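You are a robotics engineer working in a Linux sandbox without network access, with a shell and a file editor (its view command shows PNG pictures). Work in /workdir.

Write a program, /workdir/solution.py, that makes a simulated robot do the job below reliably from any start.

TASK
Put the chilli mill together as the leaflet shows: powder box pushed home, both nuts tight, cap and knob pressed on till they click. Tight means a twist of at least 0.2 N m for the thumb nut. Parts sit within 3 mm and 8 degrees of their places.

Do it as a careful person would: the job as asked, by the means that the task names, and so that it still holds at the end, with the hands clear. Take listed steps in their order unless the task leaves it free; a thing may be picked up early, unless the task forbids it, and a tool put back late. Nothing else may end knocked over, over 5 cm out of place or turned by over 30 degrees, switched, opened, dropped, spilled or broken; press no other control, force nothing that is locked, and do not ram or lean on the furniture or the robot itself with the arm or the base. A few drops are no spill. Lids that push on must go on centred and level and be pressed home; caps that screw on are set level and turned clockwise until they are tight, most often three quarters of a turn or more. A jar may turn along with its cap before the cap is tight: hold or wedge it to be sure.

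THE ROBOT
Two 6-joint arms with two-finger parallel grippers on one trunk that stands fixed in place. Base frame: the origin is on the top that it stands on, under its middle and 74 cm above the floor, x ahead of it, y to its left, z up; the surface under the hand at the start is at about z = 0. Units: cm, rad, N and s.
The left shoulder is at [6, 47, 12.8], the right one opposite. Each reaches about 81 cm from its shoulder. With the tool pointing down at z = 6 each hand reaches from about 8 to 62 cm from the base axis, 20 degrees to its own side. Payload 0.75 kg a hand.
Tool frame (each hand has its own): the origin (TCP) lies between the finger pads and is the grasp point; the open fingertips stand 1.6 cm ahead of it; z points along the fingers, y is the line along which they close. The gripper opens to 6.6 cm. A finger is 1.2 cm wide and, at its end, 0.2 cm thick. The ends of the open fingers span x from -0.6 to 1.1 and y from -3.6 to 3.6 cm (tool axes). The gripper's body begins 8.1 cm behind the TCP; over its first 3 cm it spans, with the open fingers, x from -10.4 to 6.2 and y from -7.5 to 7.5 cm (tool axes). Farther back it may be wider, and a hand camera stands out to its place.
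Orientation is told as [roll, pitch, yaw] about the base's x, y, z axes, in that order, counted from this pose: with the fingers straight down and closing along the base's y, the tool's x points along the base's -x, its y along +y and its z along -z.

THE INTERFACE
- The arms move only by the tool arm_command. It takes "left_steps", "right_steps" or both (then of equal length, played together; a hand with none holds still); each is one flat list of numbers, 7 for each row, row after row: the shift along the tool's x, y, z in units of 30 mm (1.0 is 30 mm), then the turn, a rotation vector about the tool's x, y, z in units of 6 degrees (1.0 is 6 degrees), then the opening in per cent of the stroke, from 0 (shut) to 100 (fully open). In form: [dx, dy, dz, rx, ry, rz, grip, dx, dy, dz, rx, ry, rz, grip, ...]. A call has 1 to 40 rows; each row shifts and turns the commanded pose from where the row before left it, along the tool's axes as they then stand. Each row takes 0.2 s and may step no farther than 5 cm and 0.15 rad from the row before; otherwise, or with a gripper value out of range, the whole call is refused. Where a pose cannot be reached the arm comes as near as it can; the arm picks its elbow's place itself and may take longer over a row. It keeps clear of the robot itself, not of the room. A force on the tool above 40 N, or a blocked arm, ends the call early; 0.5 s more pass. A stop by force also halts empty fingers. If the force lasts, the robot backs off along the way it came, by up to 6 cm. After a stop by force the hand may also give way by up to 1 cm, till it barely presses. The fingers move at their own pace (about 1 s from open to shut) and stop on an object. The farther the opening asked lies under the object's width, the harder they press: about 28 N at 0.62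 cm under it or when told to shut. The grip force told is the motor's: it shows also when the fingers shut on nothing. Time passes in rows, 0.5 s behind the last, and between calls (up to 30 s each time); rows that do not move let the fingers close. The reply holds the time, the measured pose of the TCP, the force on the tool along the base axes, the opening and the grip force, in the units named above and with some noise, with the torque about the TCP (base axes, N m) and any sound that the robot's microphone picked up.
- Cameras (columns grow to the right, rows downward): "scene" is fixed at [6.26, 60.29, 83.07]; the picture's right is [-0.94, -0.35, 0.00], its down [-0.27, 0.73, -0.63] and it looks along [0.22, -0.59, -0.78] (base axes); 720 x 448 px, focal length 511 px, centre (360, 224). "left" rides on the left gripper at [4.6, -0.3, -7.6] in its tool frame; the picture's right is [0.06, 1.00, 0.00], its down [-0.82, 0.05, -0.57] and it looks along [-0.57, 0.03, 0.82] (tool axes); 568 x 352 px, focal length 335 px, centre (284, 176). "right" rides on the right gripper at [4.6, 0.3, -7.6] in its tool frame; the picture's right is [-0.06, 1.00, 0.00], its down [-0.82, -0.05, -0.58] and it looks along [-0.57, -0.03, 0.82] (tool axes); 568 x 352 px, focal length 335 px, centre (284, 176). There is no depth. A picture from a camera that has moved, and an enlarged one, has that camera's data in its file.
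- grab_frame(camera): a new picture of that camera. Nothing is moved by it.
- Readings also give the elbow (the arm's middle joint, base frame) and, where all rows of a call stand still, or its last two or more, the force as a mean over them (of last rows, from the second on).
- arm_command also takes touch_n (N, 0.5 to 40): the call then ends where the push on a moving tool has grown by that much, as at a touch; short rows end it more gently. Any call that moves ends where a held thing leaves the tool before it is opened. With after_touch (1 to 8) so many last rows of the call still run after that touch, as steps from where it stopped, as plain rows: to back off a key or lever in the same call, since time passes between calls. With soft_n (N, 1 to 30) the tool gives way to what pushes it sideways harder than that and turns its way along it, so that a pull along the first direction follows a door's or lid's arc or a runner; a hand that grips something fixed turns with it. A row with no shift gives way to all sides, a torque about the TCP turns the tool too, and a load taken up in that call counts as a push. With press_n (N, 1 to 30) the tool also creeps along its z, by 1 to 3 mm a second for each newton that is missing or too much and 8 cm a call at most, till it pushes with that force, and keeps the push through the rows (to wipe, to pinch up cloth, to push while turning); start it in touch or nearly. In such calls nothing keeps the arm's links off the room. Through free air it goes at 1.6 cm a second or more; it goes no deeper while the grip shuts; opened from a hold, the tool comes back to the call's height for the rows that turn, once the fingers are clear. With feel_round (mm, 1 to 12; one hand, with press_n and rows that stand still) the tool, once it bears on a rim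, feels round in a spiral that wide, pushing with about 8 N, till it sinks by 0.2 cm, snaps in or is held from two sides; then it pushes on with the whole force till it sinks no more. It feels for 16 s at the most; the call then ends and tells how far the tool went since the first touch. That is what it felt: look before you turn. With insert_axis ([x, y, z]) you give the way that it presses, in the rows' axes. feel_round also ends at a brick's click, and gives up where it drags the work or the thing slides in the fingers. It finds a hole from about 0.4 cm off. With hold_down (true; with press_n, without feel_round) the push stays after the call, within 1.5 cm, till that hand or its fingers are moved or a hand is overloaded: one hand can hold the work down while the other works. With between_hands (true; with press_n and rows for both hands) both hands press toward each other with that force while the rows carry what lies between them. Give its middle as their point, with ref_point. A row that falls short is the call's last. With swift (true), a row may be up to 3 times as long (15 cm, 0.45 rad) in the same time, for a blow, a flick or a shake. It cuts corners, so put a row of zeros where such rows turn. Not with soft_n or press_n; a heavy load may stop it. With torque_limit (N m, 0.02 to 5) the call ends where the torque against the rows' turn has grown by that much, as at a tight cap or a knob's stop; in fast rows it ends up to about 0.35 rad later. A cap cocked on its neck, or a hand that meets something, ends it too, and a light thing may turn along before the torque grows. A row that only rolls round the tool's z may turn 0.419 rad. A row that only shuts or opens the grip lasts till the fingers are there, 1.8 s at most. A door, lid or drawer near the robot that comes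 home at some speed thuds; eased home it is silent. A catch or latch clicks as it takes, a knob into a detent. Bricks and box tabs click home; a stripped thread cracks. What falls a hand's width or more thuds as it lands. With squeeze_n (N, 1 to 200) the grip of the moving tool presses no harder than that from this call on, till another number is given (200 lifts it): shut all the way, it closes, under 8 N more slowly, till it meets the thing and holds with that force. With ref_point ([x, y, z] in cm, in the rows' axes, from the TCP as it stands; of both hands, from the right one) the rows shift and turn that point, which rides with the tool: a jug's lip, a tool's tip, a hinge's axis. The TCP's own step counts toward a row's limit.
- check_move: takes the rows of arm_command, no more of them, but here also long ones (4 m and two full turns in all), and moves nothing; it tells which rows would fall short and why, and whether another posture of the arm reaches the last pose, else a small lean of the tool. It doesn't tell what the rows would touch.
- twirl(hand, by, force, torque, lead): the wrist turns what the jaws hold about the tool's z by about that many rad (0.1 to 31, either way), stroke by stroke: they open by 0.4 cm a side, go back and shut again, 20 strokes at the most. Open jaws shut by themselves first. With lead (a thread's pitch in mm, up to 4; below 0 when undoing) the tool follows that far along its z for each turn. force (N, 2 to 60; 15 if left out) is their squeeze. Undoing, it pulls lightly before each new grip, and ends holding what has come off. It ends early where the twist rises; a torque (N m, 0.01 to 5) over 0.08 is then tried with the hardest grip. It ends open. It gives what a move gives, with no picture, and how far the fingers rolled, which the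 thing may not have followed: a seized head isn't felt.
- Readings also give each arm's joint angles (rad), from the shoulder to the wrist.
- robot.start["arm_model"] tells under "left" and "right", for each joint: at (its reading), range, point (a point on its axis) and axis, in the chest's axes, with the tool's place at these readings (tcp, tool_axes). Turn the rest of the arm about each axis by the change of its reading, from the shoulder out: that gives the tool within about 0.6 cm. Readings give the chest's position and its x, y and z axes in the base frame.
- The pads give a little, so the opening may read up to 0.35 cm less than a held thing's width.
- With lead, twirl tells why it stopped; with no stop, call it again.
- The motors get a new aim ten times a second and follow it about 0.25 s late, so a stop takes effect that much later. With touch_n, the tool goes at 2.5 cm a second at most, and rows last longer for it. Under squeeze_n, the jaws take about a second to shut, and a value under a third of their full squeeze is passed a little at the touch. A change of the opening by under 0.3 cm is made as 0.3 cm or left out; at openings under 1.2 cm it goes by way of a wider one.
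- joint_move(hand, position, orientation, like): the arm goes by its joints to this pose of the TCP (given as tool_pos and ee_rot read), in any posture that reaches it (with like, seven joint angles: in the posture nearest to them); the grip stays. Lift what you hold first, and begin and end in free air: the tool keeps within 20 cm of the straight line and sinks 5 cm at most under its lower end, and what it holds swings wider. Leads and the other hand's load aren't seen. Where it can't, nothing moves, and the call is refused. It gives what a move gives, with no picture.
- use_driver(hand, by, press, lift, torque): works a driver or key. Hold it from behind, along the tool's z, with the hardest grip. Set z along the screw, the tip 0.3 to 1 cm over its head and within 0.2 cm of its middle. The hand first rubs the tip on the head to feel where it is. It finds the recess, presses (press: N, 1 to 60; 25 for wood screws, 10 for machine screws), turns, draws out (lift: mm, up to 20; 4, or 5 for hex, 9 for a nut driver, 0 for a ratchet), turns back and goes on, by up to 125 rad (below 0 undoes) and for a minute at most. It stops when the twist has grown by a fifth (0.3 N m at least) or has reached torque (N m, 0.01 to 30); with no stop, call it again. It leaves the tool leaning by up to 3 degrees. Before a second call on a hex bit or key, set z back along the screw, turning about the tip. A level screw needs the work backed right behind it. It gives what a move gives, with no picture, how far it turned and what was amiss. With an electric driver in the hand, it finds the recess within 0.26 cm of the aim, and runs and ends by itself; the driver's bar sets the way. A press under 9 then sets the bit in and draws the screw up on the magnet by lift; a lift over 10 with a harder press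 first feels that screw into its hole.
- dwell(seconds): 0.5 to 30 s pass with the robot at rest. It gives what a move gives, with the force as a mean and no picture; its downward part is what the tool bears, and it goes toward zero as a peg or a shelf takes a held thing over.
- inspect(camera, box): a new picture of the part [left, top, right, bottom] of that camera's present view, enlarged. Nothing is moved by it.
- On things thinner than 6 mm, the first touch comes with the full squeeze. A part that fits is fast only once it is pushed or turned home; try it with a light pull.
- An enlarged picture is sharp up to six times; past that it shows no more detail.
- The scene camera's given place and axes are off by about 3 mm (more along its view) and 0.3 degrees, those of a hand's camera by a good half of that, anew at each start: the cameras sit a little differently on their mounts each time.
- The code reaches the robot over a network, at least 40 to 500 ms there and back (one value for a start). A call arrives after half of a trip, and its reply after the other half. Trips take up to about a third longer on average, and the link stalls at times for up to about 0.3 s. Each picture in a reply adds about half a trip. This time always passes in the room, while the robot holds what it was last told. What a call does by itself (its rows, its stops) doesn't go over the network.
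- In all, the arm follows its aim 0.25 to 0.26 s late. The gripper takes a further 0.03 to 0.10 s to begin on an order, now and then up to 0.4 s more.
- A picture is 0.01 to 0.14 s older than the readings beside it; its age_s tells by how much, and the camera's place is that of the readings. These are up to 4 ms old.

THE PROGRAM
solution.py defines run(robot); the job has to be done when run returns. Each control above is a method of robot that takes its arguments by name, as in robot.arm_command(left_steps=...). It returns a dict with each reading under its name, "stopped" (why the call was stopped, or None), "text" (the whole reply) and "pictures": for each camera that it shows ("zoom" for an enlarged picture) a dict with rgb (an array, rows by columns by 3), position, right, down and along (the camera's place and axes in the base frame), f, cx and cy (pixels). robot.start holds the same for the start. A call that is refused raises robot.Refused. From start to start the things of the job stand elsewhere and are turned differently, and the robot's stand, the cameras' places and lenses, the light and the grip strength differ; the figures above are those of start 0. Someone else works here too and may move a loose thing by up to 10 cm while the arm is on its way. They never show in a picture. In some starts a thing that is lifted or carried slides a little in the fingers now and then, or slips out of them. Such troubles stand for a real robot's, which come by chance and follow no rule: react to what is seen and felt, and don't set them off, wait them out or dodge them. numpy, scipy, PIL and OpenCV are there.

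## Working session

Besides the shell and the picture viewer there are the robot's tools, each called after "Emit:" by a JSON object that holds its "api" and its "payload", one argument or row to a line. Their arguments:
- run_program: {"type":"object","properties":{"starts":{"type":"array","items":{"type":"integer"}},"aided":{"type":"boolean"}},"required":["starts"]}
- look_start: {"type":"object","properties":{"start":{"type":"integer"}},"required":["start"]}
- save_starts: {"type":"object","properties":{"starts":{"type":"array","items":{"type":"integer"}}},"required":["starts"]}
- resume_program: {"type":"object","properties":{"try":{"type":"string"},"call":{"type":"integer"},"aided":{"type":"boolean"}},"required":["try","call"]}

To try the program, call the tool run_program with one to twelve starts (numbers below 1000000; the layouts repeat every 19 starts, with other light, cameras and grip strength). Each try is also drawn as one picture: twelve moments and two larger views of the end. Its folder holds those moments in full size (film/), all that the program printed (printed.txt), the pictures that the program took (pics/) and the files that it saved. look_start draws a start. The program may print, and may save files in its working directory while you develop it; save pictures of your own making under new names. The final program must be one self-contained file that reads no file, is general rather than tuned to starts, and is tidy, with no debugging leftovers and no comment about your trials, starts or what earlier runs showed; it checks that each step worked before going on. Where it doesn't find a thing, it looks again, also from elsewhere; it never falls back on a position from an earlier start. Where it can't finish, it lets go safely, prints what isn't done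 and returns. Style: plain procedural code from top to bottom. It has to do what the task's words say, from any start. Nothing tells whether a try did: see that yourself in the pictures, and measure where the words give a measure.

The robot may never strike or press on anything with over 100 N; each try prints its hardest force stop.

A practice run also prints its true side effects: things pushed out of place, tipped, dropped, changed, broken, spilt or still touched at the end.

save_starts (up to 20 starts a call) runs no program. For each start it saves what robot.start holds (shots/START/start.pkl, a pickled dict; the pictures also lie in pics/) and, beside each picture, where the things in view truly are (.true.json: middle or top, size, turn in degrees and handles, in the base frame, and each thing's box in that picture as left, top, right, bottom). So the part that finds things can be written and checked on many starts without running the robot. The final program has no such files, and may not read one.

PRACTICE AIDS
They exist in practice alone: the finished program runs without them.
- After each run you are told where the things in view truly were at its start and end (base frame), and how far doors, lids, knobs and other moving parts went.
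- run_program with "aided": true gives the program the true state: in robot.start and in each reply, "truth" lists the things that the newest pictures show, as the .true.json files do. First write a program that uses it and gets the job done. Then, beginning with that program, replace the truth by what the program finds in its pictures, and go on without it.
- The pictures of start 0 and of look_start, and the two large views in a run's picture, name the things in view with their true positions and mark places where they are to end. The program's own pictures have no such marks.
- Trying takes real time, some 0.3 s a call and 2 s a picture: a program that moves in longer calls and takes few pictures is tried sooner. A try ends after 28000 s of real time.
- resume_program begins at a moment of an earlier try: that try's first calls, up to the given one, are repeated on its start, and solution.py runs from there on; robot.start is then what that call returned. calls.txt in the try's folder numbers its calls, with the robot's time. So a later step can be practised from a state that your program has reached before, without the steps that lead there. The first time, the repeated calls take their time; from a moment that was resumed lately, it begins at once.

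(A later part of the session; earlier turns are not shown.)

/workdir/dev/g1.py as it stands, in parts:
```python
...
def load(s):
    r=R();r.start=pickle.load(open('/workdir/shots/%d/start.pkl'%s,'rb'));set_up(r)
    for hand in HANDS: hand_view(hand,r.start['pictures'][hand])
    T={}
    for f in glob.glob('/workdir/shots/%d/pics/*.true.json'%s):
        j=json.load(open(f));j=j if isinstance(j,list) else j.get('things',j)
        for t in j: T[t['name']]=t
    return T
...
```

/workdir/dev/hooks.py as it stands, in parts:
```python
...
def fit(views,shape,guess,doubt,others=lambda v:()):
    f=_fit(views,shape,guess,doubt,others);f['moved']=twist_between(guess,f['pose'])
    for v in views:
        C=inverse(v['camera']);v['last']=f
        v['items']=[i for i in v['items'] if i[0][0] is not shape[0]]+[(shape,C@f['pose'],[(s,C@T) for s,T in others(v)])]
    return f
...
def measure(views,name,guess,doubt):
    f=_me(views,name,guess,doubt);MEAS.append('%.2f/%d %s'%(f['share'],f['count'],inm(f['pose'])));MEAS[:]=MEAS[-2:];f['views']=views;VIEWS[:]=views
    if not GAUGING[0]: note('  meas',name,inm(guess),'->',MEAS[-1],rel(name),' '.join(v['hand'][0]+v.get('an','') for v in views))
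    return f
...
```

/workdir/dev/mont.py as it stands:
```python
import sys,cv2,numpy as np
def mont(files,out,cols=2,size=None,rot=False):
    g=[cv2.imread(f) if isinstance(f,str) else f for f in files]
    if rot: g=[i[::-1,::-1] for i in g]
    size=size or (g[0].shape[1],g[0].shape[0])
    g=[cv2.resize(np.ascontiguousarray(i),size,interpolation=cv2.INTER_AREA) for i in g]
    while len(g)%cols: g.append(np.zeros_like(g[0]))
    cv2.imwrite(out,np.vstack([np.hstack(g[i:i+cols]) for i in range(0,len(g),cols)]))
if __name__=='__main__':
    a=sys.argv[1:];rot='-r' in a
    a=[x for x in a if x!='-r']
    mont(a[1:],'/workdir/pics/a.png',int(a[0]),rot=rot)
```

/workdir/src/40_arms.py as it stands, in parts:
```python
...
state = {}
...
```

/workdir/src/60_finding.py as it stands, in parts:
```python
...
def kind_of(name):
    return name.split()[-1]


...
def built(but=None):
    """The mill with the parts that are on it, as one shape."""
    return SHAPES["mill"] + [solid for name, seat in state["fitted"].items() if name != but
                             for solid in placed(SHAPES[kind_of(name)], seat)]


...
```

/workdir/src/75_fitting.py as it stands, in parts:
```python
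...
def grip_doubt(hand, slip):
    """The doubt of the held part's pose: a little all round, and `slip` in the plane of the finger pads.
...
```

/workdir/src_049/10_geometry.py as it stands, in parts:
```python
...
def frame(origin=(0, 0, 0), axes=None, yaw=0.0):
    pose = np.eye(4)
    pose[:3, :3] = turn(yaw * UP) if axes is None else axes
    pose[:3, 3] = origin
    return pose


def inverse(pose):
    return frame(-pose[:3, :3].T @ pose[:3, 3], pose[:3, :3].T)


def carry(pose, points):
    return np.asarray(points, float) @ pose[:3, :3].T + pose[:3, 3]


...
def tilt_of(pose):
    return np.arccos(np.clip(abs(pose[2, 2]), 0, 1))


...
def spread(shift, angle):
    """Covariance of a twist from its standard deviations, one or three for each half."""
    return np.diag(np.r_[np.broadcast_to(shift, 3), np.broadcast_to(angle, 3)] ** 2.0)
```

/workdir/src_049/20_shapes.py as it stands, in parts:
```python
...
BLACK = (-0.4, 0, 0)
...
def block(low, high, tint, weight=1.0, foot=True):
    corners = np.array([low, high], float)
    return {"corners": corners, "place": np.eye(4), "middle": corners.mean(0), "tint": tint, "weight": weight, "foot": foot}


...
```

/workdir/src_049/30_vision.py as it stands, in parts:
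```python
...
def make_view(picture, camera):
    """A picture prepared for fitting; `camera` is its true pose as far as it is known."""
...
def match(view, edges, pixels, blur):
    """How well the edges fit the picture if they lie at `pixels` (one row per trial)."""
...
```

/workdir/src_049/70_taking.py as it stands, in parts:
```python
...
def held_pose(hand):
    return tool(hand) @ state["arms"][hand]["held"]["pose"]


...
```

View /workdir/pics/a.png

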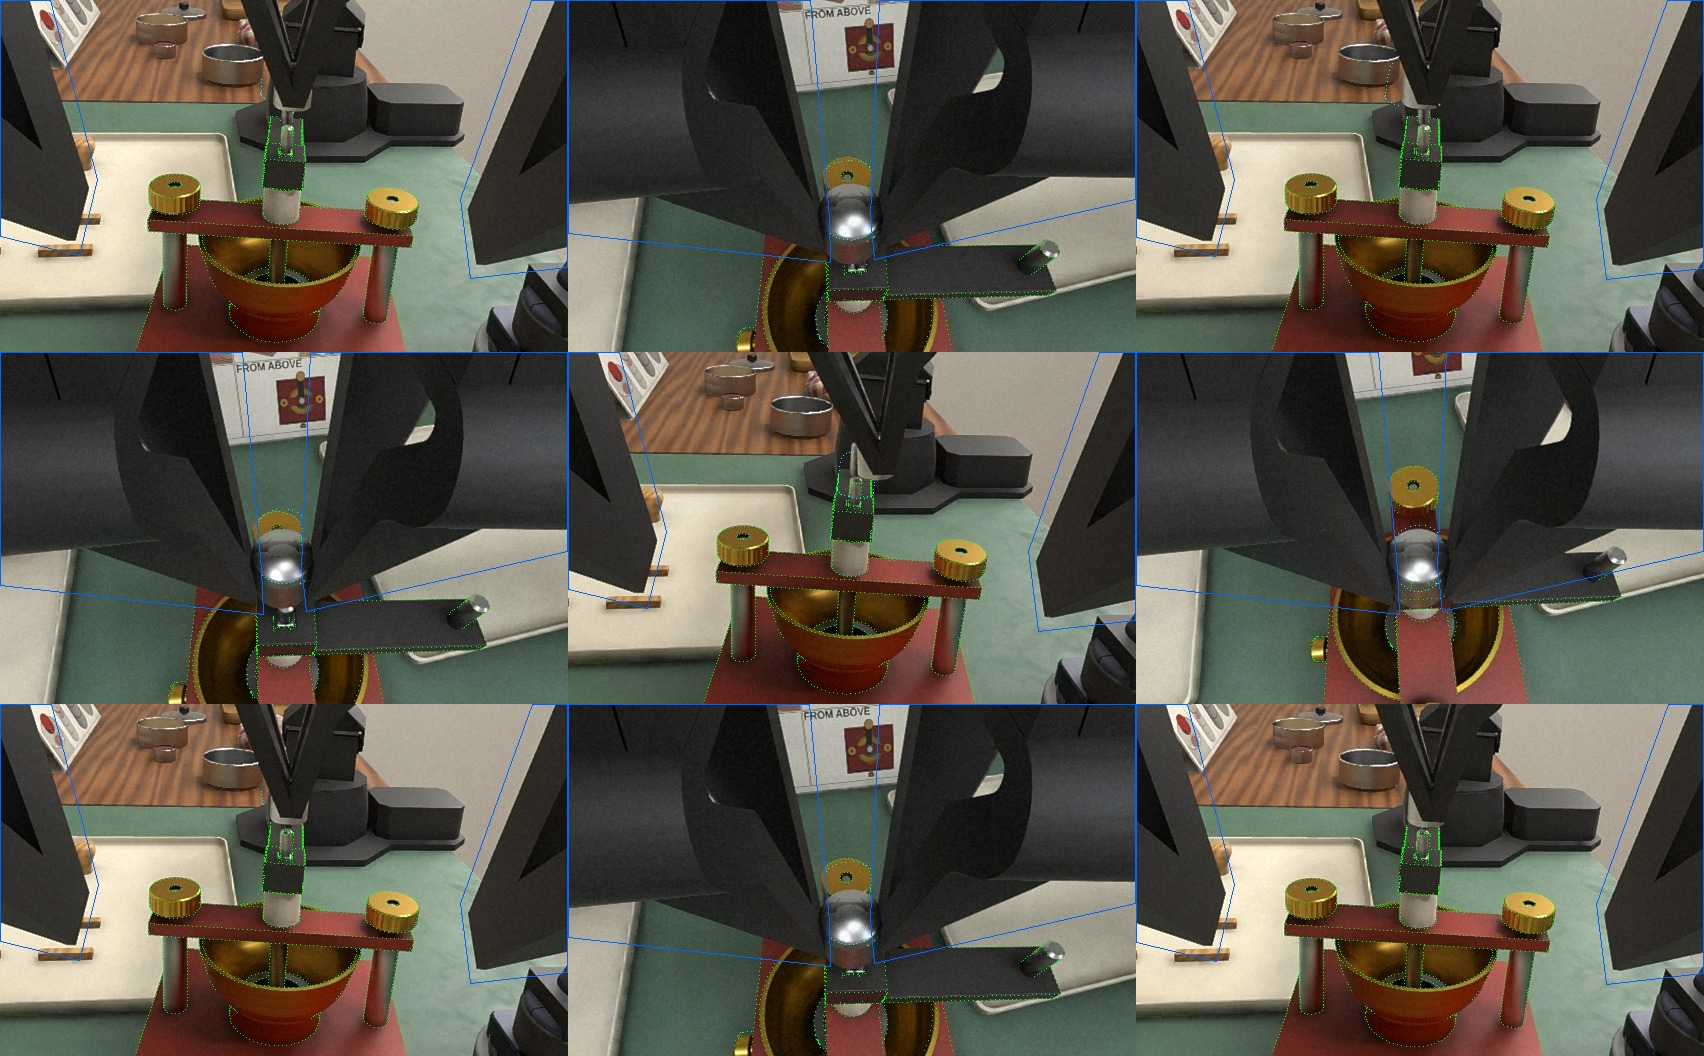

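```bash
cd /workdir/dev && cat > g2.py <<'EOF'
# offline gauge cases: anchored views + truth, cached
from src import *
import re,os
NAMES={'mill':'chilli mill','box':'powder box','spindle':'burr spindle','ring':'ring burr','hopper':'brass hopper','bar':'red bridge bar','nut':'thumb nut','spacer':'white spacer','crank':'black crank','cap':'domed cap','knob':'wooden crank knob'}
CUR={}
def tool(h): return CUR['tools'][h]
def mill_place(): return CUR['mill']
def cases(runs,kinds):
    for d in sorted(sum([glob.glob('/workdir/runs/%s*'%r) for r in runs],[])):
        run=os.path.basename(d)
        if not os.path.exists(d+'/log.txt'): continue
        for l in open(d+'/log.txt'):
            m=re.match(r'\s*(\d+)\s+\d+\s+gauge ([a-z ]+?) \(.*REL (.*) z\[([\d.]+), ([\d.]+)\]',l)
            if m and kind_of(m[2]) in kinds and os.path.exists('%s/v%04d.pkl'%(d,int(m[1]))): yield run,int(m[1]),m[2],l
def lv2(run,n):
    k,p,T,held,fitted,M,w=pickle.load(open('/workdir/runs/%s/v%04d.pkl'%(run,n),'rb'))
    v=make_view(p,k['camera']);v.update(k,truth=T,held=held,fitted=fitted,mill=M,width=w);return v
def setup(run,n):
    w,o=lv2(run,n-1),lv2(run,n);h=o['hand']
    CUR.update(tools={h:o['tool'],w['hand']:w['tool']},mill=o['mill'])
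    state.update(fitted=o['fitted'],arms={h:{'held':o['held'],'width':o['width']},w['hand']:{'held':None,'width':w['width']}})
    f='/tmp/anch_%s_%d.pkl'%(run,n)
    if os.path.exists(f): cams=pickle.load(open(f,'rb'))
    else:
        cams=[]
        for v in (w,o):
            g=fit([v],built(),o['mill'],spread(.25,.012),in_the_way)
            cams.append(o['mill']@inverse(g['pose'])@v['camera'] if g['share']>=.4 and g['count']>=25 else None)
        pickle.dump(cams,open(f,'wb'))
    vs=[]
    for v,c in zip((w,o),cams):
        if c is not None: v['camera']=c;vs.append(v)
    return h,vs,o
def true_of(o,name):
    T=o['truth'];m=T['chilli mill'];t=T[NAMES[kind_of(name)]]
    M=inverse(frame(m['centre'][:2]+[0],yaw=np.radians(m['yaw'])))
    return carry(M,t['centre']),t['tilt'],t['n']
MID={'cap':(0,0,1.0),'knob':(0,0,1.75),'spacer':(0,0,1),'bar':(0,0,.35),'crank':(3.45,0,1.35),'ring':(0,0,1.05),'hopper':(0,0,2.4),'spindle':(0,0,6.7),'nut':(0,0,.7)}
def err(P,name,c):
    return carry(inverse(mill_place())@P,MID[kind_of(name)])-c
EOF
cat > g3.py <<'EOF'
exec(open('g2.py').read())
kinds=sys.argv[1].split(',')
_hs=hand_shape
def fine(width):
    steps=((0.25,0.3,1.1,1.6),(0.45,0.5,0.4,1.1),(0.7,0.8,-0.5,0.4),(1.3,2.2,-3.0,-0.5),(1.8,4.0,-8.1,-3.0))
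    return [block((-10.4,-7.5,-16),(6.2,7.5,-8.1),BLACK)]+[block((-wide+0.05,side*width/2,back),(wide+0.15,side*(width/2+thick),front),BLACK) for wide,thick,back,front in steps for side in (-1,1)]
for run,n,name,l in cases(['052','051','050'],kinds):
    h,vs,o=setup(run,n);c,t,_=true_of(o,name);out='%s %d %s t%d pred %s'%(run[4:],n,len(vs),t,err(held_pose(h),name,c))
    for hand_shape in (_hs,fine):
        for s in (.04,.4):
            f=measure(vs,name,held_pose(h),grip_doubt(h,s));out+=' |%.2f/%2d %s t%.0f'%(f['share'],f['count'],err(f['pose'],name,c),np.degrees(tilt_of(f['pose'])))
    print(out,flush=True)
EOF
time python3 g3.py cap
```

```text
Traceback (most recent call last):
  File "/workdir/dev/g3.py", line 8, in <module>
    h,vs,o=setup(run,n);c,t,_=true_of(o,name);out='%s %d %s t%d pred %s'%(run[4:],n,len(vs),t,err(held_pose(h),name,c))
           ~~~~~^^^^^^^
  File "<string>", line 27, in setup
  File "/workdir/src/30_vision.py", line 252, in fit
    pose = search(views, shape, guess, doubt, others)
  File "/workdir/src/30_vision.py", line 208, in search
    shown = [(view, visible_edges(view, shape, pose, others(view), gap=9.0)) for view in views]
                                                     ~~~~~~^^^^^^
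  File "/workdir/src/60_finding.py", line 106, in in_the_way
    solids = [(hand_shape(state["arms"][hand]["width"]), tool(hand))]
                                                         ~~~~^^^^^^
  File "/workdir/src/40_arms.py", line 123, in tool
    return forward(hand, state["arms"][hand]["joints"] + joint_offsets(hand))[0]
                         ~~~~~~~~~~~~~~~~~~~^^^^^^^^^^
KeyError: 'joints'

real	0m0.610s
user	0m0.619s
sys	0m0.110s
```

```bash
cd /workdir/dev && sed -i 's/^from src import \*$/exec(open("src.py").read())/' g2.py && time python3 g3.py cap
```

```text
start29 626 2 t1 pred [-0.03  0.02  0.13] |0.75/15 [0.13 0.07 0.19] t0 |0.83/19 [0.05 0.08 0.07] t4 |0.58/20 [0.09 0.08 0.03] t0 |0.72/25 [0.05 0.08 0.07] t4
start29 630 2 t1 pred [0.14 0.13 0.24] |0.66/15 [0.09 0.1  0.09] t1 |0.86/22 [0.05 0.1  0.1 ] t4 |0.67/22 [0.14 0.1  0.27] t1 |0.72/25 [0.05 0.1  0.1 ] t5
start29 637 2 t4 pred [0.04 0.05 0.12] |0.71/16 [0.12 0.16 0.16] t1 |0.87/20 [0.17 0.16 0.24] t1 |0.60/18 [0.11 0.12 0.08] t1 |0.79/25 [0.07 0.16 0.09] t3
start1 690 2 t1 pred [-0.07  0.05 -0.14] |0.38/ 8 [-0.1   0.05 -0.14] t1 |0.38/ 6 [-0.6   0.03  0.59] t1 |0.53/16 [-0.02  0.04  0.1 ] t1 |0.75/19 [0.05 0.03 0.33] t1
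start1 692 2 t1 pred [-0.07  0.12 -0.13] |0.39/ 8 [-0.1   0.14 -0.13] t1 |0.43/ 8 [-0.6   0.12  0.59] t1 |0.50/15 [-0.01  0.14  0.11] t1 |0.77/23 [-0.05  0.14  0.18] t5
start1 725 2 t1 pred [ 0.16  0.14 -0.08] |0.49/ 7 [-0.12  0.15  0.14] t0 |0.34/ 8 [-0.76  0.16  0.22] t7 |0.48/14 [-0.03  0.15  0.12] t0 |0.60/17 [-0.03  0.15  0.28] t0
start1 727 2 t1 pred [ 0.16  0.12 -0.08] |0.21/ 2 [-0.1   0.11  0.14] t0 |0.34/ 8 [-0.75  0.15  0.23] t7 |0.54/16 [-0.03  0.14  0.27] t0 |0.67/19 [-0.01  0.13  0.31] t2
start1 731 2 t7 pred [-0.73  0.13  0.12] |0.54/12 [-0.75  0.15  0.13] t1 |0.81/10 [0.02 0.07 0.28] t7 |0.49/13 [-0.75  0.15  0.11] t1 |0.61/17 [-0.01  0.08  0.21] t8
start1 742 2 t7 pred [-0.8   0.14  0.1 ] |0.53/13 [-0.81  0.1   0.12] t1 |0.35/14 [-0.75  0.15 -0.87] t2 |0.59/16 [-0.84  0.09  0.06] t1 |0.64/18 [-0.09  0.04  0.16] t9
start1 745 2 t6 pred [-0.78  0.07  0.1 ] |0.51/12 [-0.79  0.11  0.1 ] t1 |0.68/16 [-0.85  0.1   0.08] t4 |0.51/14 [-0.8   0.1   0.08] t1 |0.67/18 [-0.85  0.09  0.08] t4
start1 761 2 t4 pred [-0.77  0.12 -0.  ] |0.34/ 8 [-0.58  0.16 -0.05] t1 |0.73/18 [-0.12  0.07 -0.19] t3 |0.29/ 7 [-0.67  0.19 -0.07] t1 |0.58/15 [0.02 0.08 0.09] t1
start1 763 2 t4 pred [-0.8   0.24  0.07] |0.37/ 9 [-0.62  0.26 -0.05] t0 |0.65/18 [-0.17  0.17 -0.18] t4 |0.34/11 [-0.68  0.39 -0.07] t0 |0.59/18 [-0.01  0.18  0.13] t1
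start1 792 2 t0 pred [0.01 0.09 0.05] |0.61/12 [0.08 0.09 0.11] t0 |0.46/11 [-0.63 -0.01  0.41] t3 |0.69/21 [0.08 0.09 0.12] t0 |0.66/19 [0.04 0.08 0.15] t5
start1 796 2 t1 pred [0.06 0.13 0.07] |0.53/ 9 [0.02 0.16 0.09] t0 |0.43/ 6 [-0.29  0.15  1.06] t3 |0.62/19 [0.11 0.16 0.08] t0 |0.80/24 [0.06 0.15 0.1 ] t5
start1 798 2 t1 pred [0.07 0.13 0.13] |0.52/ 9 [0.05 0.16 0.17] t1 |0.43/ 6 [-0.35  0.18  0.93] t2 |0.72/21 [0.13 0.15 0.16] t1 |0.86/26 [0.08 0.15 0.18] t4
start1 840 2 t1 pred [ 0.21  0.13 -0.03] |0.55/11 [0.05 0.11 0.08] t0 |0.48/11 [-0.65  0.14  0.35] t3 |0.57/18 [0.05 0.12 0.08] t0 |0.61/19 [0.   0.1  0.14] t6
start1 844 2 t2 pred [0.05 0.09 0.08] |0.51/ 8 [0.01 0.08 0.13] t1 |0.39/ 8 [-0.53  0.14  0.63] t2 |0.65/20 [0.08 0.1  0.1 ] t1 |0.79/24 [0.03 0.07 0.14] t3
start1 846 2 t2 pred [0.06 0.09 0.04] |0.48/ 7 [0.04 0.08 0.13] t1 |0.93/15 [0.04 0.09 0.12] t5 |0.65/20 [0.06 0.03 0.11] t1 |0.82/25 [0.04 0.09 0.11] t4
start1 854 2 t5 pred [0.01 0.08 0.18] |0.87/12 [0.01 0.03 0.21] t0 |0.82/19 [-0.05  0.03  0.13] t2 |0.68/21 [-0.05  0.04  0.13] t0 |0.68/21 [-0.06  0.03  0.12] t1
start14 902 2 t0 pred [ 0.07 -0.15  0.07] |0.62/14 [ 0.06 -0.24  0.13] t0 |0.89/20 [-0.   -0.24  0.14] t5 |0.55/20 [-0.03 -0.22  0.12] t0 |0.76/27 [-0.03 -0.24  0.11] t5
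start14 904 2 t0 pred [ 0.07 -0.08  0.08] |0.62/14 [ 0.05 -0.17  0.15] t0 |0.49/11 [-0.44 -0.16  0.88] t3 |0.54/20 [-0.02 -0.12  0.13] t0 |0.70/25 [-0.01 -0.17  0.15] t4
start14 940 2 t0 pred [ 0.16 -0.13 -0.02] |0.55/12 [ 0.12 -0.21  0.09] t0 |0.41/10 [-0.59 -0.28  0.42] t2 |0.57/19 [ 0.04 -0.21  0.1 ] t0 |0.72/24 [ 0.06 -0.21  0.12] t5
start14 944 2 t1 pred [ 0.13 -0.13  0.13] |0.89/18 [ 0.16 -0.17  0.16] t1 |0.72/15 [ 0.06 -0.16 -0.01] t4 |0.66/21 [ 0.15 -0.17  0.14] t1 |0.66/21 [ 0.14 -0.17  0.13] t2
start14 952 2 t2 pred [ 0.18 -0.21  0.21] |0.78/11 [ 0.17 -0.2   0.21] t2 |0.79/12 [ 0.17 -0.2   0.21] t1 |0.67/22 [ 0.15 -0.2   0.18] t2 |0.65/21 [ 0.13 -0.2   0.15] t2
start15 715 2 t1 pred [0.15 0.06 0.12] |0.91/19 [0.09 0.09 0.16] t0 |0.29/ 7 [-0.66  0.16  0.21] t4 |0.82/26 [0.09 0.09 0.16] t0 |0.83/28 [0.07 0.09 0.16] t2
start15 719 2 t1 pred [0.02 0.03 0.17] |0.90/16 [0.05 0.02 0.24] t1 |0.94/18 [0.02 0.02 0.19] t2 |0.83/26 [0.03 0.02 0.19] t1 |0.80/25 [0.01 0.02 0.18] t2
start15 726 2 t2 pred [ 0.06 -0.01  0.24] |0.94/15 [0.08 0.01 0.25] t2 |0.95/18 [0.02 0.01 0.15] t3 |0.74/22 [0.02 0.01 0.16] t2 |0.79/25 [0.01 0.02 0.15] t3
start17 690 2 t1 pred [-0.39  0.16 -0.04] |0.53/15 [-0.07  0.15  0.04] t0 |0.71/21 [-0.04  0.15  0.09] t1 |0.70/23 [-0.05  0.15  0.08] t0 |0.69/22 [-0.04  0.15  0.09] t1
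start17 693 2 t0 pred [-0.05  0.06  0.09] |0.75/21 [-0.01  0.06  0.09] t1 |0.75/21 [-0.01  0.07  0.09] t1 |0.75/23 [-0.01  0.06  0.09] t1 |0.74/22 [-0.01  0.07  0.09] t0
start17 701 2 t2 pred [0.05 0.11 0.14] |0.87/21 [0.13 0.13 0.17] t2 |0.37/21 [ 0.99  0.03 -0.11] t5 |0.79/22 [0.08 0.13 0.09] t2 |0.78/21 [0.08 0.13 0.09] t2
start3 694 2 t1 pred [0.05 0.04 0.11] |0.70/15 [0.05 0.05 0.09] t0 |0.44/10 [-0.49 -0.01  0.65] t1 |0.66/21 [0.06 0.05 0.1 ] t1 |0.77/25 [0.02 0.05 0.12] t3
start3 698 2 t1 pred [-0.02  0.04  0.04] |0.83/17 [-0.01  0.06  0.09] t1 |0.92/20 [-0.01  0.06  0.09] t2 |0.82/27 [0.01 0.05 0.1 ] t1 |0.83/27 [-0.01  0.07  0.09] t3
start3 707 2 t2 pred [0.   0.06 0.13] |0.89/16 [0.08 0.04 0.21] t2 |0.39/19 [ 0.92 -0.06 -0.19] t7 |0.69/23 [0.03 0.06 0.08] t2 |0.81/24 [0.01 0.04 0.1 ] t4
real	0m28.743s
user	0m29.057s
sys	0m0.248s
```

```bash
cd /workdir/dev && cat > g4.py <<'EOF'
exec(open('g2.py').read())
_hs=hand_shape
def fine(width):
    steps=((0.25,0.3,1.1,1.6),(0.45,0.5,0.4,1.1),(0.7,0.8,-0.5,0.4),(1.3,2.2,-3.0,-0.5),(1.8,4.0,-8.1,-3.0))
    return [block((-10.4,-7.5,-16),(6.2,7.5,-8.1),BLACK)]+[block((-wide+0.05,side*width/2,back),(wide+0.15,side*(width/2+thick),front),BLACK) for wide,thick,back,front in steps for side in (-1,1)]
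R=[]
for run,n,name,l in cases(['052','051','050'],sys.argv[1].split(',')):
    h,vs,o=setup(run,n)
    try: c,t,tn=true_of(o,name)
    except KeyError: continue
    if tn<n-1 or not vs: continue
    r=dict(run=run,n=n,name=name,nv=len(vs),t=t,pred=err(held_pose(h),name,c),ptilt=np.degrees(tilt_of(held_pose(h))),z=c[2])
    for tag,hand_shape in (('c',_hs),('f',fine)):
        for s in (.04,.4):
            f=measure(vs,name,held_pose(h),grip_doubt(h,s));r[tag+str(s)]=(f['share'],f['count'],err(f['pose'],name,c),np.degrees(tilt_of(f['pose'])),np.sqrt(np.diag(f['doubt'])))
    R.append(r)
pickle.dump(R,open('/tmp/g4_%s.pkl'%sys.argv[2],'wb'))
EOF
(python3 g4.py bar,spacer,knob,cap a & python3 g4.py spindle,ring,hopper,crank b; wait)
cat > g5.py <<'EOF'
import pickle,numpy as np
np.set_printoptions(precision=2,suppress=True,linewidth=200)
R=pickle.load(open('/tmp/g4_a.pkl','rb'))+pickle.load(open('/tmp/g4_b.pkl','rb'))
rules={'firm':lambda a,b:a,'slip':lambda a,b:b,'+.08':lambda a,b:b if b[0]>a[0]+.08 else a,'cnt':lambda a,b:b if b[1]>a[1]*1.03+2 else a,'cnt2':lambda a,b:b if b[1]>a[1]+2 and b[0]>a[0]+.02 else a}
for k in ('spindle','ring','hopper','bar','spacer','crank','cap','knob'):
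    rs=[r for r in R if r['name']==k];print(k,len(rs))
    for tag in 'cf':
        out='  '+tag
        for nm,rule in rules.items():
            ch=[rule(r[tag+'0.04'],r[tag+'0.4']) for r in rs]
            e=np.array([c[2] for c in ch]);e=e-np.median(e,0);h=np.hypot(e[:,0],e[:,1]);dt=np.abs([c[3]-r['t'] for c,r in zip(ch,rs)])
            out+=' | %s xy %.2f/%.2f z %.2f t %.1f/%.0f'%(nm,np.sqrt((h**2).mean()),h.max(),np.abs(e[:,2]).max(),np.sqrt((dt**2).mean()),dt.max())
        print(out,'min cnt %d sh %.2f'%(min(c[1] for c in ch),min(c[0] for c in ch)))
EOF
python3 g5.py
```

```text
spindle 36
  c | firm xy 0.07/0.14 z 0.11 t 0.6/1 | slip xy 0.10/0.25 z 1.59 t 2.6/11 | +.08 xy 0.07/0.15 z 0.11 t 0.5/1 | cnt xy 0.08/0.25 z 0.12 t 0.5/1 | cnt2 xy 0.08/0.25 z 0.12 t 0.5/1 min cnt 35 sh 0.44
  f | firm xy 0.07/0.14 z 0.11 t 0.5/1 | slip xy 0.10/0.25 z 1.65 t 2.5/11 | +.08 xy 0.07/0.14 z 0.11 t 0.5/1 | cnt xy 0.09/0.25 z 0.14 t 0.6/1 | cnt2 xy 0.08/0.25 z 0.12 t 0.5/1 min cnt 35 sh 0.44
ring 44
  c | firm xy 0.09/0.38 z 0.42 t 3.2/11 | slip xy 0.12/0.43 z 0.34 t 0.8/2 | +.08 xy 0.09/0.38 z 0.10 t 1.5/8 | cnt xy 0.09/0.43 z 0.17 t 0.8/2 | cnt2 xy 0.09/0.43 z 0.17 t 0.8/2 min cnt 47 sh 0.42
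  f | firm xy 0.09/0.36 z 0.42 t 3.2/11 | slip xy 0.11/0.43 z 0.37 t 0.8/2 | +.08 xy 0.09/0.43 z 0.17 t 1.0/2 | cnt xy 0.09/0.43 z 0.17 t 0.8/2 | cnt2 xy 0.09/0.43 z 0.17 t 0.8/2 min cnt 47 sh 0.42
hopper 30
  c | firm xy 0.08/0.18 z 0.10 t 0.5/1 | slip xy 0.08/0.17 z 0.10 t 0.4/1 | +.08 xy 0.08/0.18 z 0.10 t 0.5/1 | cnt xy 0.08/0.17 z 0.09 t 0.5/1 | cnt2 xy 0.08/0.17 z 0.10 t 0.4/1 min cnt 118 sh 0.60
  f | firm xy 0.08/0.18 z 0.10 t 0.5/1 | slip xy 0.08/0.17 z 0.09 t 0.4/1 | +.08 xy 0.08/0.17 z 0.10 t 0.5/1 | cnt xy 0.08/0.17 z 0.10 t 0.5/1 | cnt2 xy 0.08/0.17 z 0.09 t 0.5/1 min cnt 120 sh 0.60
bar 39
  c | firm xy 0.16/0.34 z 1.94 t 3.6/12 | slip xy 0.15/0.34 z 0.16 t 1.2/3 | +.08 xy 0.15/0.34 z 0.15 t 1.3/4 | cnt xy 0.15/0.34 z 0.15 t 1.4/4 | cnt2 xy 0.15/0.34 z 0.15 t 1.3/4 min cnt 75 sh 0.59
  f | firm xy 0.16/0.34 z 1.94 t 3.6/12 | slip xy 0.15/0.34 z 0.16 t 1.1/2 | +.08 xy 0.15/0.34 z 0.15 t 1.3/4 | cnt xy 0.15/0.34 z 0.15 t 1.3/4 | cnt2 xy 0.15/0.34 z 0.15 t 1.3/4 min cnt 75 sh 0.56
spacer 15
  c | firm xy 0.09/0.17 z 0.15 t 1.0/2 | slip xy 0.09/0.16 z 0.12 t 1.0/2 | +.08 xy 0.09/0.16 z 0.09 t 1.0/2 | cnt xy 0.09/0.17 z 0.10 t 1.1/2 | cnt2 xy 0.09/0.17 z 0.10 t 1.1/2 min cnt 18 sh 0.63
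  f | firm xy 0.09/0.17 z 0.06 t 1.0/2 | slip xy 0.09/0.16 z 0.07 t 0.9/2 | +.08 xy 0.09/0.17 z 0.08 t 1.0/2 | cnt xy 0.09/0.17 z 0.08 t 1.1/2 | cnt2 xy 0.09/0.17 z 0.08 t 1.1/2 min cnt 28 sh 0.69
crank 23
  c | firm xy 0.15/0.24 z 0.38 t 1.9/5 | slip xy 0.16/0.27 z 0.64 t 1.2/4 | +.08 xy 0.15/0.25 z 0.16 t 1.1/3 | cnt xy 0.16/0.26 z 0.66 t 1.3/4 | cnt2 xy 0.15/0.26 z 0.66 t 1.1/3 min cnt 56 sh 0.31
  f | firm xy 0.15/0.23 z 0.39 t 1.9/5 | slip xy 0.15/0.27 z 0.44 t 1.7/5 | +.08 xy 0.15/0.23 z 0.15 t 1.1/2 | cnt xy 0.15/0.25 z 0.15 t 1.1/2 | cnt2 xy 0.15/0.25 z 0.15 t 1.1/2 min cnt 58 sh 0.30
cap 33
  c | firm xy 0.33/0.86 z 0.26 t 2.3/6 | slip xy 0.46/1.12 z 1.06 t 2.8/6 | +.08 xy 0.29/0.90 z 0.32 t 2.2/6 | cnt xy 0.36/0.91 z 0.30 t 2.6/6 | cnt2 xy 0.33/0.89 z 0.31 t 2.5/6 min cnt 7 sh 0.34
  f | firm xy 0.34/0.87 z 0.18 t 2.3/6 | slip xy 0.20/0.87 z 0.21 t 2.8/5 | +.08 xy 0.25/0.88 z 0.21 t 2.6/6 | cnt xy 0.25/0.88 z 0.21 t 2.6/6 | cnt2 xy 0.20/0.88 z 0.21 t 2.5/5 min cnt 15 sh 0.57
knob 18
  c | firm xy 0.13/0.22 z 0.13 t 0.6/2 | slip xy 0.14/0.29 z 0.17 t 1.2/3 | +.08 xy 0.14/0.28 z 0.18 t 0.7/2 | cnt xy 0.14/0.28 z 0.18 t 0.7/2 | cnt2 xy 0.14/0.28 z 0.18 t 0.7/2 min cnt 34 sh 0.54
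  f | firm xy 0.13/0.24 z 0.13 t 0.6/2 | slip xy 0.13/0.29 z 0.16 t 0.9/2 | +.08 xy 0.14/0.28 z 0.19 t 0.8/2 | cnt xy 0.14/0.28 z 0.19 t 0.8/2 | cnt2 xy 0.13/0.29 z 0.15 t 0.8/2 min cnt 30 sh 0.48
```

```bash
cd /workdir && sed -n '/== spacer/,/== cap/p' runs/052_start14/log.txt | cut -c1-230 | head -100; sed -n '/== hopper/,/== bar/p' runs/052_start14/log.txt | cut -c1-230 | head -40
```

```text
 654  1104 == spacer REL [-0.01  0.1 ] y73 t0 z[14.5, 16.5]
 654  1104 SAVED spacer
 657  1111   mill l 0.54 207 s1.1 [-0.21  0.02  0.13] (18.84 -0.87 0.10 y171.2 t0.2) ([19.9, -0.9, 7.9], 172.0)
 664  1122   grip crank (35.91 -39.61 1.97 y-110.1 t13.1) ([35.0, -43.3, 2.4], -110.0, 13, [0.0, 4.7], '@664') <35.98 -39.93 4.15 y70.3 t13.1> cost 0.9 crowd 0.5
 666  1129     seen crank (35.93 -39.53 2.05 y-110.2 t12.4) 1.92 
 668  1131     seen crank (35.94 -39.53 2.05 y-110.3 t12.9) 1.87 
 680  1148   grasp crank 0.7 True 0.6
 693  1167   grip crank (34.67 -26.45 0.59 y-135.2 t0.7) ([32.7, -29.0, 1.8], -135.0, 0, [0.4, 3.1], '@693') <34.78 -26.31 2.79 y44.8 t0.7> cost 0.0 crowd 0.0
 695  1173     seen crank (34.48 -26.29 0.63 y-135.4 t2.5) 1.64 
 697  1175     seen crank (34.51 -26.22 0.54 y-134.9 t1.1) 1.64 
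 705  1187   grasp crank 2.0 True 1.95
 706  1187    ! arm_command {} ['stopped in row 5 (right hand): the held thing left the tool; cp is now the measured one'] 'stopped in row 5 (right hand): the held thing left the tool
 706  1190 TROUBLE <run_path>.Trouble: the right arm was stopped on its way: stopped in row 5 (right hand): the held thing left the tool; the commanded pose is now the measured one
 714  1201   grip crank (32.42 -19.19 2.18 y-86.7 t27.3) ([33.2, -22.9, 1.3], -88.0, 172, [-0.7, 3.3], '@714') <31.46 -18.70 4.10 y95.6 t27.3> cost 10.4 crowd 10.0
 716  1208     seen crank (32.77 -19.17 1.61 y-82.9 t39.1) 1.93 
 718  1211     seen crank (32.59 -19.22 1.25 y-74.2 t32.4) 0.69 NOT THERE
 718  1211   grasp crank 0.7 None 6.6
 723  1218   grip crank (32.42 -19.21 2.16 y-86.7 t27.6) ([33.2, -22.9, 1.3], -88.0, 172, [-0.7, 3.3], '@723') <31.44 -18.72 4.08 y95.6 t27.6> cost 9.6 crowd 9.1
 725  1225     seen crank (32.70 -19.16 1.67 y-82.9 t38.8) 1.95 
 727  1228     seen crank (32.55 -19.27 1.37 y-75.4 t34.1) 0.69 NOT THERE
 727  1228   grasp crank 0.7 None 6.6
 732  1236   grip crank (32.40 -19.21 2.19 y-86.7 t27.3) ([33.2, -22.9, 1.3], -88.0, 172, [-0.7, 3.3], '@732') <31.43 -18.72 4.11 y95.6 t27.3> cost 8.9 crowd 8.7
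 734  1243     seen crank (32.66 -19.16 1.72 y-83.1 t38.2) 1.98 
 736  1246     seen crank (32.49 -19.25 1.45 y-74.5 t36.4) 0.71 NOT THERE
 736  1246   grasp crank 0.7 None 6.6
 741  1253   grip crank (32.07 -19.19 2.89 y-83.6 t26.3) ([33.2, -22.9, 1.3], -88.0, 172, [-0.7, 3.3], '@741') <31.09 -19.21 4.87 y95.7 t26.3> cost 0.2 crowd 0.0
 743  1260     seen crank (31.89 -19.06 2.57 y-77.4 t43.2) 1.62 
 745  1263     seen crank (31.84 -18.94 1.85 y-76.7 t56.2) 0.86 NOT THERE
 745  1263   grasp crank 0.7 None 6.6
 750  1272   grip crank (32.40 -19.19 2.22 y-86.7 t27.3) ([33.2, -22.9, 1.3], -88.0, 172, [-0.7, 3.3], '@750') <31.43 -18.71 4.15 y95.6 t27.3> cost 9.3 crowd 9.1
 752  1279     seen crank (32.57 -19.15 1.89 y-82.9 t35.2) 1.76 
 754  1282     seen crank (32.73 -19.30 1.67 y-72.5 t56.6) 1.55 
 768  1303   grasp crank 0.7 False 2.31
 773  1312   grip crank (36.13 -19.08 0.58 y-89.5 t0.6) ([36.7, -22.7, 1.8], -89.0, 0, [0.4, 3.1], '@773') <36.15 -18.89 2.78 y90.5 t0.6> cost 0.1 crowd 0.0
 775  1319     seen crank (36.01 -19.06 0.65 y-89.6 t3.6) 1.50 
 777  1321     seen crank (35.93 -19.11 0.66 y-88.8 t4.4) 1.56 
 785  1333   grasp crank 2.0 True 1.95
 789  1341   mill l 0.57 284 s2.1 [-0.2  -0.06  0.07] (18.77 -0.91 0.07 y170.8 t0.5) ([19.9, -0.9, 7.9], 172.0)
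 790  1341   gauge crank (0.03 -0.05 20.55 y-0.6 t0.4) -> 0.29/53 (0.05 -0.16 20.65 y-0.7 t0.3) 0.33/64 (-0.27 -0.22 20.39 y-0.5 t7.2) REL [ 3.44 -0.02] y-1 t3 z[20.1, 23.4] l0.53/265 r0.64/66
 791  1341   mill l 0.58 287 s2.5 [-0.21 -0.06  0.06] (18.75 -0.92 0.06 y170.6 t0.5) ([19.9, -0.9, 7.9], 172.0)
 792  1341   gauge crank (0.04 -0.08 20.58 y-0.6 t0.4) -> 0.30/55 (0.05 -0.18 20.66 y-0.7 t0.4) 0.32/62 (-0.28 -0.25 20.38 y-0.3 t7.1) REL [ 3.44 -0.02] y-1 t3 z[20.2, 23.4] l0.53/263 r0.65/67
 792  1341 TROUBLE <run_path>.Trouble: the crank is not seen in the hand
 792  1341   LIFTOFF
 808  1376   grip crank (36.02 -19.13 0.54 y-88.9 t0.6) ([36.7, -22.7, 1.8], -89.0, 0, [0.4, 3.1], '@808') <36.04 -18.92 2.74 y91.1 t0.6> cost 0.1 crowd 0.0
 810  1383     seen crank (35.91 -19.07 0.62 y-89.0 t3.4) 1.52 
 812  1385     seen crank (35.85 -19.11 0.65 y-88.1 t4.1) 1.62 
 824  1402   grasp crank 2.0 True 1.95
 828  1410   mill l 0.56 280 s2.4 [-0.2  -0.06  0.06] (18.77 -0.92 0.06 y170.8 t0.5) ([19.9, -0.9, 7.9], 172.0)
 829  1410   gauge crank (-0.12 0.03 20.39 y-0.3 t0.5) -> 0.30/54 (-0.15 -0.07 20.28 y-0.4 t0.8) 0.44/80 (-0.19 -0.00 20.44 y-1.7 t5.6) REL [3.22 0.05] y-1 t6 z[19.5, 23.1] l0.51/255 r0.67/69
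 831  1414   mill l 0.56 276 s2.3 [-0.21 -0.08  0.05] (18.76 -0.94 0.05 y170.7 t0.5) ([19.9, -0.9, 7.9], 172.0)
 832  1414   gauge crank (0.02 -0.10 20.08 y-0.1 t0.6) -> 0.38/69 (0.03 -0.13 20.14 y-0.1 t0.5) 0.37/68 (-0.43 -0.16 19.36 y-0.8 t0.5) REL [3.42 0.08] y1 t2 z[19.9, 22.8] l0.51/252 r0.73/92
 840  1438   enter 3.00 False in 8 calls (0.03 -0.15 19.51 y0.2 t1.7) [1.4, 4.7, 2.4] 1.95
 840  1438   LIFTOFF
 843  1441   mill l 0.55 275 s2.3 [-0.2  -0.05  0.07] (18.77 -0.90 0.07 y170.8 t0.5) ([19.9, -0.9, 7.9], 172.0)
 844  1441   gauge crank (-0.06 -0.09 20.56 y0.4 t1.9) -> 0.38/68 (-0.07 -0.13 20.61 y0.4 t2.0) 0.31/57 (-0.31 -0.21 20.27 y0.5 t4.1) REL [3.31 0.16] y1 t4 z[20.3, 23.3] l0.50/248 r0.72/89
 845  1441   mill l 0.56 278 s2.4 [-0.21 -0.07  0.07] (18.77 -0.92 0.07 y170.8 t0.6) ([19.9, -0.9, 7.9], 172.0)
 846  1441   gauge crank (-0.08 -0.11 20.60 y0.4 t2.0) -> 0.38/69 (-0.08 -0.16 20.64 y0.4 t2.0) 0.33/61 (-0.32 -0.22 20.30 y0.3 t4.1) REL [3.21 0.15] y1 t4 z[20.4, 23.3] l0.49/246 r0.71/88
 848  1447   mill l 0.56 276 s2.5 [-0.2  -0.05  0.07] (18.77 -0.91 0.07 y170.7 t0.6) ([19.9, -0.9, 7.9], 172.0)
 849  1447   gauge crank (-0.05 -0.01 20.28 y-0.1 t0.4) -> 0.38/68 (-0.04 -0.03 20.30 y-0.2 t0.2) 0.31/59 (-0.24 -0.12 20.06 y-0.2 t5.4) REL [3.31 0.16] y1 t2 z[20.1, 22.9] l0.50/248 r0.74/93
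 853  1455   enter 3.00 True in 4 calls (0.04 -0.00 19.16 y-0.3 t0.4) [2.0, 5.1, 2.8] 1.95
 859  1466   enter 1.60 True in 6 calls (0.14 0.02 17.59 y-0.0 t0.9) [3.5, 11.9, 5.9] 1.95
 861  1469   lowered (0.12 0.01 16.66 y0.1 t0.9) [2.6, 12.0, 11.1] 1.95
 863  1469   gauge crank (0.12 0.01 16.66 y0.1 t0.9) -> 0.50/81 (0.12 0.01 16.62 y0.3 t1.0) 0.54/88 (0.11 -0.04 16.61 y1.6 t0.4) REL [3.51 0.19] y1 t1 z[16.5, 19.2] l0.51/212 r0.67/130
 868  1478   mill l 0.51 253 s2.1 [-0.2  -0.08  0.05] (18.78 -0.94 0.05 y170.8 t0.4) ([19.9, -0.9, 7.9], 172.0)
 869  1478   meas crank (0.00 0.00 16.60 y0.0 t0.0) -> 0.52/98 (-0.01 -0.04 16.59 y-0.2 t2.4) REL [3.52 0.09] y1 t3 z[16.1, 19.3] l0.48/237 r0.51/166
 869  1478   meas crank (0.00 0.00 16.60 y0.0 t0.0) -> 0.51/95 (-0.02 -0.06 16.61 y0.3 t2.8) REL [3.52 0.09] y1 t3 z[16.1, 19.3] l0.48/237 r0.51/166
 871  1478   meas crank (-0.01 -0.04 16.59 y-0.2 t2.4) -> 0.56/104 (-0.01 -0.02 16.58 y-0.0 t2.6) REL [3.52 0.09] y1 t3 z[16.1, 19.3] l0.54/310 r0.65/196
 882  1499   mill l 0.52 288 s2.6 [-0.2  -0.02  0.09] (18.78 -0.87 0.09 y170.8 t0.6) ([19.9, -0.9, 7.9], 172.0)
 883  1499   meas crank (0.02 -0.01 16.58 y90.0 t2.6) -> 0.45/74 (-0.03 0.02 16.66 y89.6 t2.7) REL [-0.01  3.63] y90 t3 z[16.2, 19.3] l0.49/269 r0.62/218
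 883  1499 == crank REL [-0.01  3.63] y90 t3 z[16.2, 19.3]
 883  1499 SAVED crank
 885  1505   grip cap (23.49 -34.90 0.41 y-0.0 t0.0) ([24.0, -35.0, 1.4], -90.0, 0, [0.4, 2.4], '@885') <23.63 -34.76 2.46 y45.0 t0.0> cost 0.0 crowd 0.0
 887  1510     seen cap (23.56 -34.75 0.57 y-0.0 t0.0) 1.07 
 889  1512     seen cap (23.52 -34.83 0.68 y-0.0 t0.0) 0.78 
 897  1525   grasp cap 1.8 True 1.68
 901  1532   mill l 0.55 295 s2.0 [-0.2  -0.    0.09] (18.78 -0.87 0.09 y171.0 t0.4) ([19.9, -0.9, 7.9], 172.0)
 902  1532   gauge cap (0.05 -0.13 20.85 y134.8 t0.2) -> 0.45/9 (-0.01 -0.18 20.95 y134.8 t0.1) 0.31/7 (-0.46 -0.22 21.58 y134.8 t1.4) REL [0. 0.] y44 t0 z[20.8, 22.8] l0.52/283 r0.62/168
 903  1532   mill l 0.55 295 s2.1 [-0.2  -0.03  0.09] (18.77 -0.90 0.09 y171.0 t0.4) ([19.9, -0.9, 7.9], 172.0)
 904  1532   gauge cap (0.07 -0.15 20.87 y134.8 t0.2) -> 0.48/9 (0.01 -0.20 20.96 y134.8 t0.1) 0.37/8 (-0.44 -0.23 21.60 y134.8 t1.1) REL [ 0.01 -0.1 ] y44 t0 z[20.8, 22.8] l0.50/271 r0.63/169
 904  1532 TROUBLE <run_path>.Trouble: the cap is not seen in the hand
 904  1532   LIFTOFF
 921  1566   grip cap (23.53 -34.80 0.41 y0.0 t0.0) ([24.1, -34.8, 1.4], -95.0, 0, [0.4, 2.4], '@921') <23.67 -34.65 2.46 y45.0 t0.0> cost 0.0 crowd 0.0
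 923  1570     seen cap (23.59 -34.63 0.57 y-0.0 t0.0) 1.09 
 925  1572     seen cap (23.55 -34.67 0.65 y0.0 t0.1) 0.97 
 935  1587   grasp cap 1.8 True 1.68
 939  1593   mill l 0.55 292 s2.8 [-0.23 -0.03  0.08] (18.75 -0.91 0.08 y170.7 t0.6) ([19.9, -0.9, 7.9], 172.0)
 940  1593   gauge cap (-0.06 -0.13 20.66 y134.8 t0.3) -> 0.57/13 (-0.10 -0.22 20.81 y134.8 t0.2) 0.37/9 (-0.84 -0.17 20.91 y134.9 t2.6) REL [-0.2  -0.03] y39 t0 z[20.7, 22.7] l0.50/267 r0.58/157
 943  1598   mill l 0.54 285 s2.7 [-0.23 -0.02  0.08] (18.75 -0.91 0.08 y170.7 t0.6) ([19.9, -0.9, 7.9], 172.0)
 944  1598   gauge cap (0.05 -0.04 20.26 y134.8 t1.0) -> 0.84/16 (0.04 -0.04 20.28 y134.8 t1.1) 0.89/18 (0.04 -0.03 20.23 y134.8 t2.1) REL [-0.11  0.09] y39 t1 z[20.0, 22.1] l0.50/261 r0.59/159
 948  1606   enter 1.45 True in 4 calls (0.05 -0.01 19.08 y134.9 t1.7) [0.4, 3.4, 4.1] 1.68
 950  1609   lowered (0.02 -0.05 18.49 y134.8 t1.7) [-0.3, 3.7, 7.7] 1.68
 951  1609   mill l 0.54 252 s3.2 [-0.25 -0.03  0.08] (18.81 -0.92 0.06 y170.5 t0.6) ([19.9, -0.9, 7.9], 172.0)
 952  1609   gauge cap (0.02 -0.05 18.49 y134.8 t1.7) -> 0.78/11 (0.06 -0.06 18.53 y135.8 t1.8) 0.80/13 (0.07 -0.06 18.54 y135.8 t1.7) REL [-0.11  0.09] y39 t2 z[18.3, 20.3] l0.54/251 r0.61/168
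 957  1617   meas cap (0.00 0.00 18.55 y135.0 t0.0) -> 0.67/41 (0.03 -0.00 18.52 y135.0 t0.3) REL [-0.01  0.1 ] y34 t0 z[18.3, 20.3] l0.51/278 r0.56/190
 957  1617   meas cap (0.00 0.00 18.55 y135.0 t0.0) -> 0.68/39 (0.01 -0.01 18.46 y135.0 t1.2) REL [-0.01  0.1 ] y34 t0 z[18.3, 20.3] l0.51/278 r0.56/190
 976  1643    ! arm_command {} ['heard: snap'] None
 982  1652   meas cap (0.00 0.00 18.15 y135.0 t0.0) -> 0.62/38 (0.02 -0.02 18.37 y135.0 t0.3) REL [-0.01  0.1 ] y31 t0 z[18.2, 20.2] l0.50/266 r0.62/241
 982  1652   meas cap (0.00 0.00 18.15 y135.0 t0.0) -> 0.59/35 (0.02 -0.03 18.37 y135.0 t0.6) REL [-0.01  0.1 ] y31 t0 z[18.2, 20.2] l0.50/266 r0.62/241
 982  1652 == cap REL [-0.01  0.1 ] y31 t0 z[18.2, 20.2]
 256   379 == hopper REL [ 0.02 -0.1 ] y-48 t0 z[8.5, 13.3]
 256   379 SAVED hopper
 259   390   mill l 0.51 159 s1.6 [-0.15 -0.07  0.26] (19.01 -0.55 0.14 y171.1 t0.4) ([20.0, -0.8, 7.9], 171.0)
 261   393   grip bar (39.66 -20.83 1.04 y89.2 t0.7) ([40.0, -21.0, 1.6], -90.0, 0, [1.2, 1.9], '@261') <39.68 -20.63 2.14 y89.2 t0.7> cost 0.2 crowd 0.0
 263   399     seen bar (39.38 -20.73 1.55 y89.9 t1.7) 2.03 
 265   401     seen bar (39.31 -20.71 1.48 y89.8 t1.5) 2.19 
 277   418   grasp bar 2.4 True 2.37
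 278   418    ! arm_command {} ['stopped in row 5 (right hand): the held thing left the tool; cp is now the measured one'] 'stopped in row 5 (right hand): the held thing left the tool
 278   421 TROUBLE <run_path>.Trouble: the right arm was stopped on its way: stopped in row 5 (right hand): the held thing left the tool; the commanded pose is now the measured one
 283   431   grip bar (39.36 -20.95 1.00 y88.9 t0.9) ([39.7, -21.1, 1.6], -90.0, 0, [1.2, 1.9], '@283') <39.38 -20.75 2.10 y88.9 t0.9> cost 0.2 crowd 0.0
 285   437     seen bar (39.07 -20.86 1.53 y89.5 t1.7) 2.09 
 287   439     seen bar (39.03 -20.83 1.49 y89.4 t1.4) 2.22 
 298   455   grasp bar 2.4 True 2.37
 302   463   mill l 0.49 184 s2.3 [-0.22 -0.11  0.17] (18.82 -0.79 0.17 y170.5 t0.6) ([20.0, -0.8, 7.9], 171.0)
 303   463   gauge bar (0.06 -0.16 20.40 y179.9 t0.5) -> 0.72/154 (0.21 -0.35 20.51 y180.0 t0.8) 0.71/153 (0.22 -0.34 20.52 y180.0 t2.4) REL [ 0.13 -0.18] y0 t2 z[20.4, 21.2] l0.49/183 r0.59/43
 305   467   mill l 0.48 180 s2.3 [-0.21 -0.07  0.19] (18.84 -0.76 0.19 y170.5 t0.6) ([20.0, -0.8, 7.9], 171.0)
 306   467   gauge bar (0.06 -0.18 19.94 y180.0 t0.4) -> 0.71/151 (0.05 -0.13 20.00 y-180.0 t0.5) 0.71/152 (0.05 -0.11 20.01 y-180.0 t2.0) REL [0. 0.] y0 t2 z[19.9, 20.7] l0.48/179 r0.61/47
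 308   472   enter 5.75 True in 2 calls (-0.06 -0.02 19.26 y-180.0 t0.1) [3.8, 14.7, 3.4] 2.37
 312   477   enter 4.35 True in 4 calls (0.04 0.01 17.71 y-179.9 t0.2) [4.3, 13.7, 2.6] 2.37
 321   564   enter 2.75 False in 9 calls (0.04 -0.06 16.76 y179.9 t0.2) [0.4, 0.4, 1.0] 2.37
 321   564   LIFTOFF
 325   569   mill l 0.51 188 s2.6 [-0.21 -0.11  0.19] (18.84 -0.79 0.19 y170.5 t0.7) ([20.0, -0.8, 7.9], 171.0)
 326   569   gauge bar (-0.19 -0.02 19.93 y179.7 t0.8) -> 0.74/157 (-0.21 0.04 19.98 y179.5 t1.0) 0.75/159 (-0.21 0.05 19.98 y179.5 t2.0) REL [-0.23  0.17] y0 t2 z[19.9, 20.7] l0.50/183 r0.63/46
 328   573   mill l 0.53 196 s2.4 [-0.2  -0.11  0.2 ] (18.85 -0.79 0.20 y170.6 t0.7) ([20.0, -0.8, 7.9], 171.0)
 329   573   gauge bar (-0.19 -0.07 20.07 y179.7 t0.5) -> 0.77/167 (-0.17 -0.09 20.10 y179.7 t0.6) 0.73/157 (-0.17 -0.08 20.10 y179.8 t1.7) REL [-0.21  0.07] y0 t1 z[20.0, 20.8] l0.51/188 r0.65/47
 331   578   enter 5.75 True in 2 calls (0.05 0.04 19.16 y-179.9 t0.1) [4.4, 14.1, 2.0] 2.37
 335   583   enter 4.35 True in 4 calls (-0.00 -0.01 17.73 y-179.8 t0.2) [4.2, 12.9, 2.3] 2.37
 343   599   enter 2.75 True in 8 calls (0.14 0.26 16.37 y179.7 t0.8) [-1.6, -3.8, -3.9] 2.37
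 348   605   enter 1.85 True in 5 calls (-0.00 0.03 15.45 y-179.9 t0.1) [-2.1, -8.0, -2.1] 2.37
 350   609   lowered (-0.04 -0.12 13.85 y179.8 t0.2) [2.5, 5.3, 10.3] 2.37
 351   609   mill l 0.43 104 s2.3 [-0.21 -0.16  0.16] (18.83 -0.84 0.16 y170.4 t0.6) ([20.0, -0.8, 7.9], 171.0)
 352   609   gauge bar (-0.04 -0.12 13.85 y179.8 t0.2) -> 0.65/116 (-0.06 -0.09 13.87 y-180.0 t0.4) 0.72/129 (-0.06 -0.11 13.88 y-180.0 t2.4) REL [0. 0.] y0 t1 z[13.8, 14.5] l0.44/105 r0.51/93
 357   618   mill l 0.42 153 s2.3 [-0.21 -0.14  0.2 ] (18.84 -0.82 0.20 y170.6 t0.7) ([20.0, -0.8, 7.9], 171.0)
 358   618   meas bar (0.00 0.00 13.85 y180.0 t0.0) -> 0.74/176 (-0.06 -0.15 13.89 y179.6 t1.6) REL [0. 0.] y0 t0 z[13.8, 14.5] l0.40/147 r0.47/126
 358   618   meas bar (0.00 0.00 13.85 y180.0 t0.0) -> 0.71/170 (-0.06 -0.15 13.90 y179.6 t2.2) REL [0. 0.] y0 t0 z[13.8, 14.5] l0.40/147 r0.47/126
 358   618 == bar REL [0. 0.] y0 t0 z[13.8, 14.5]
```

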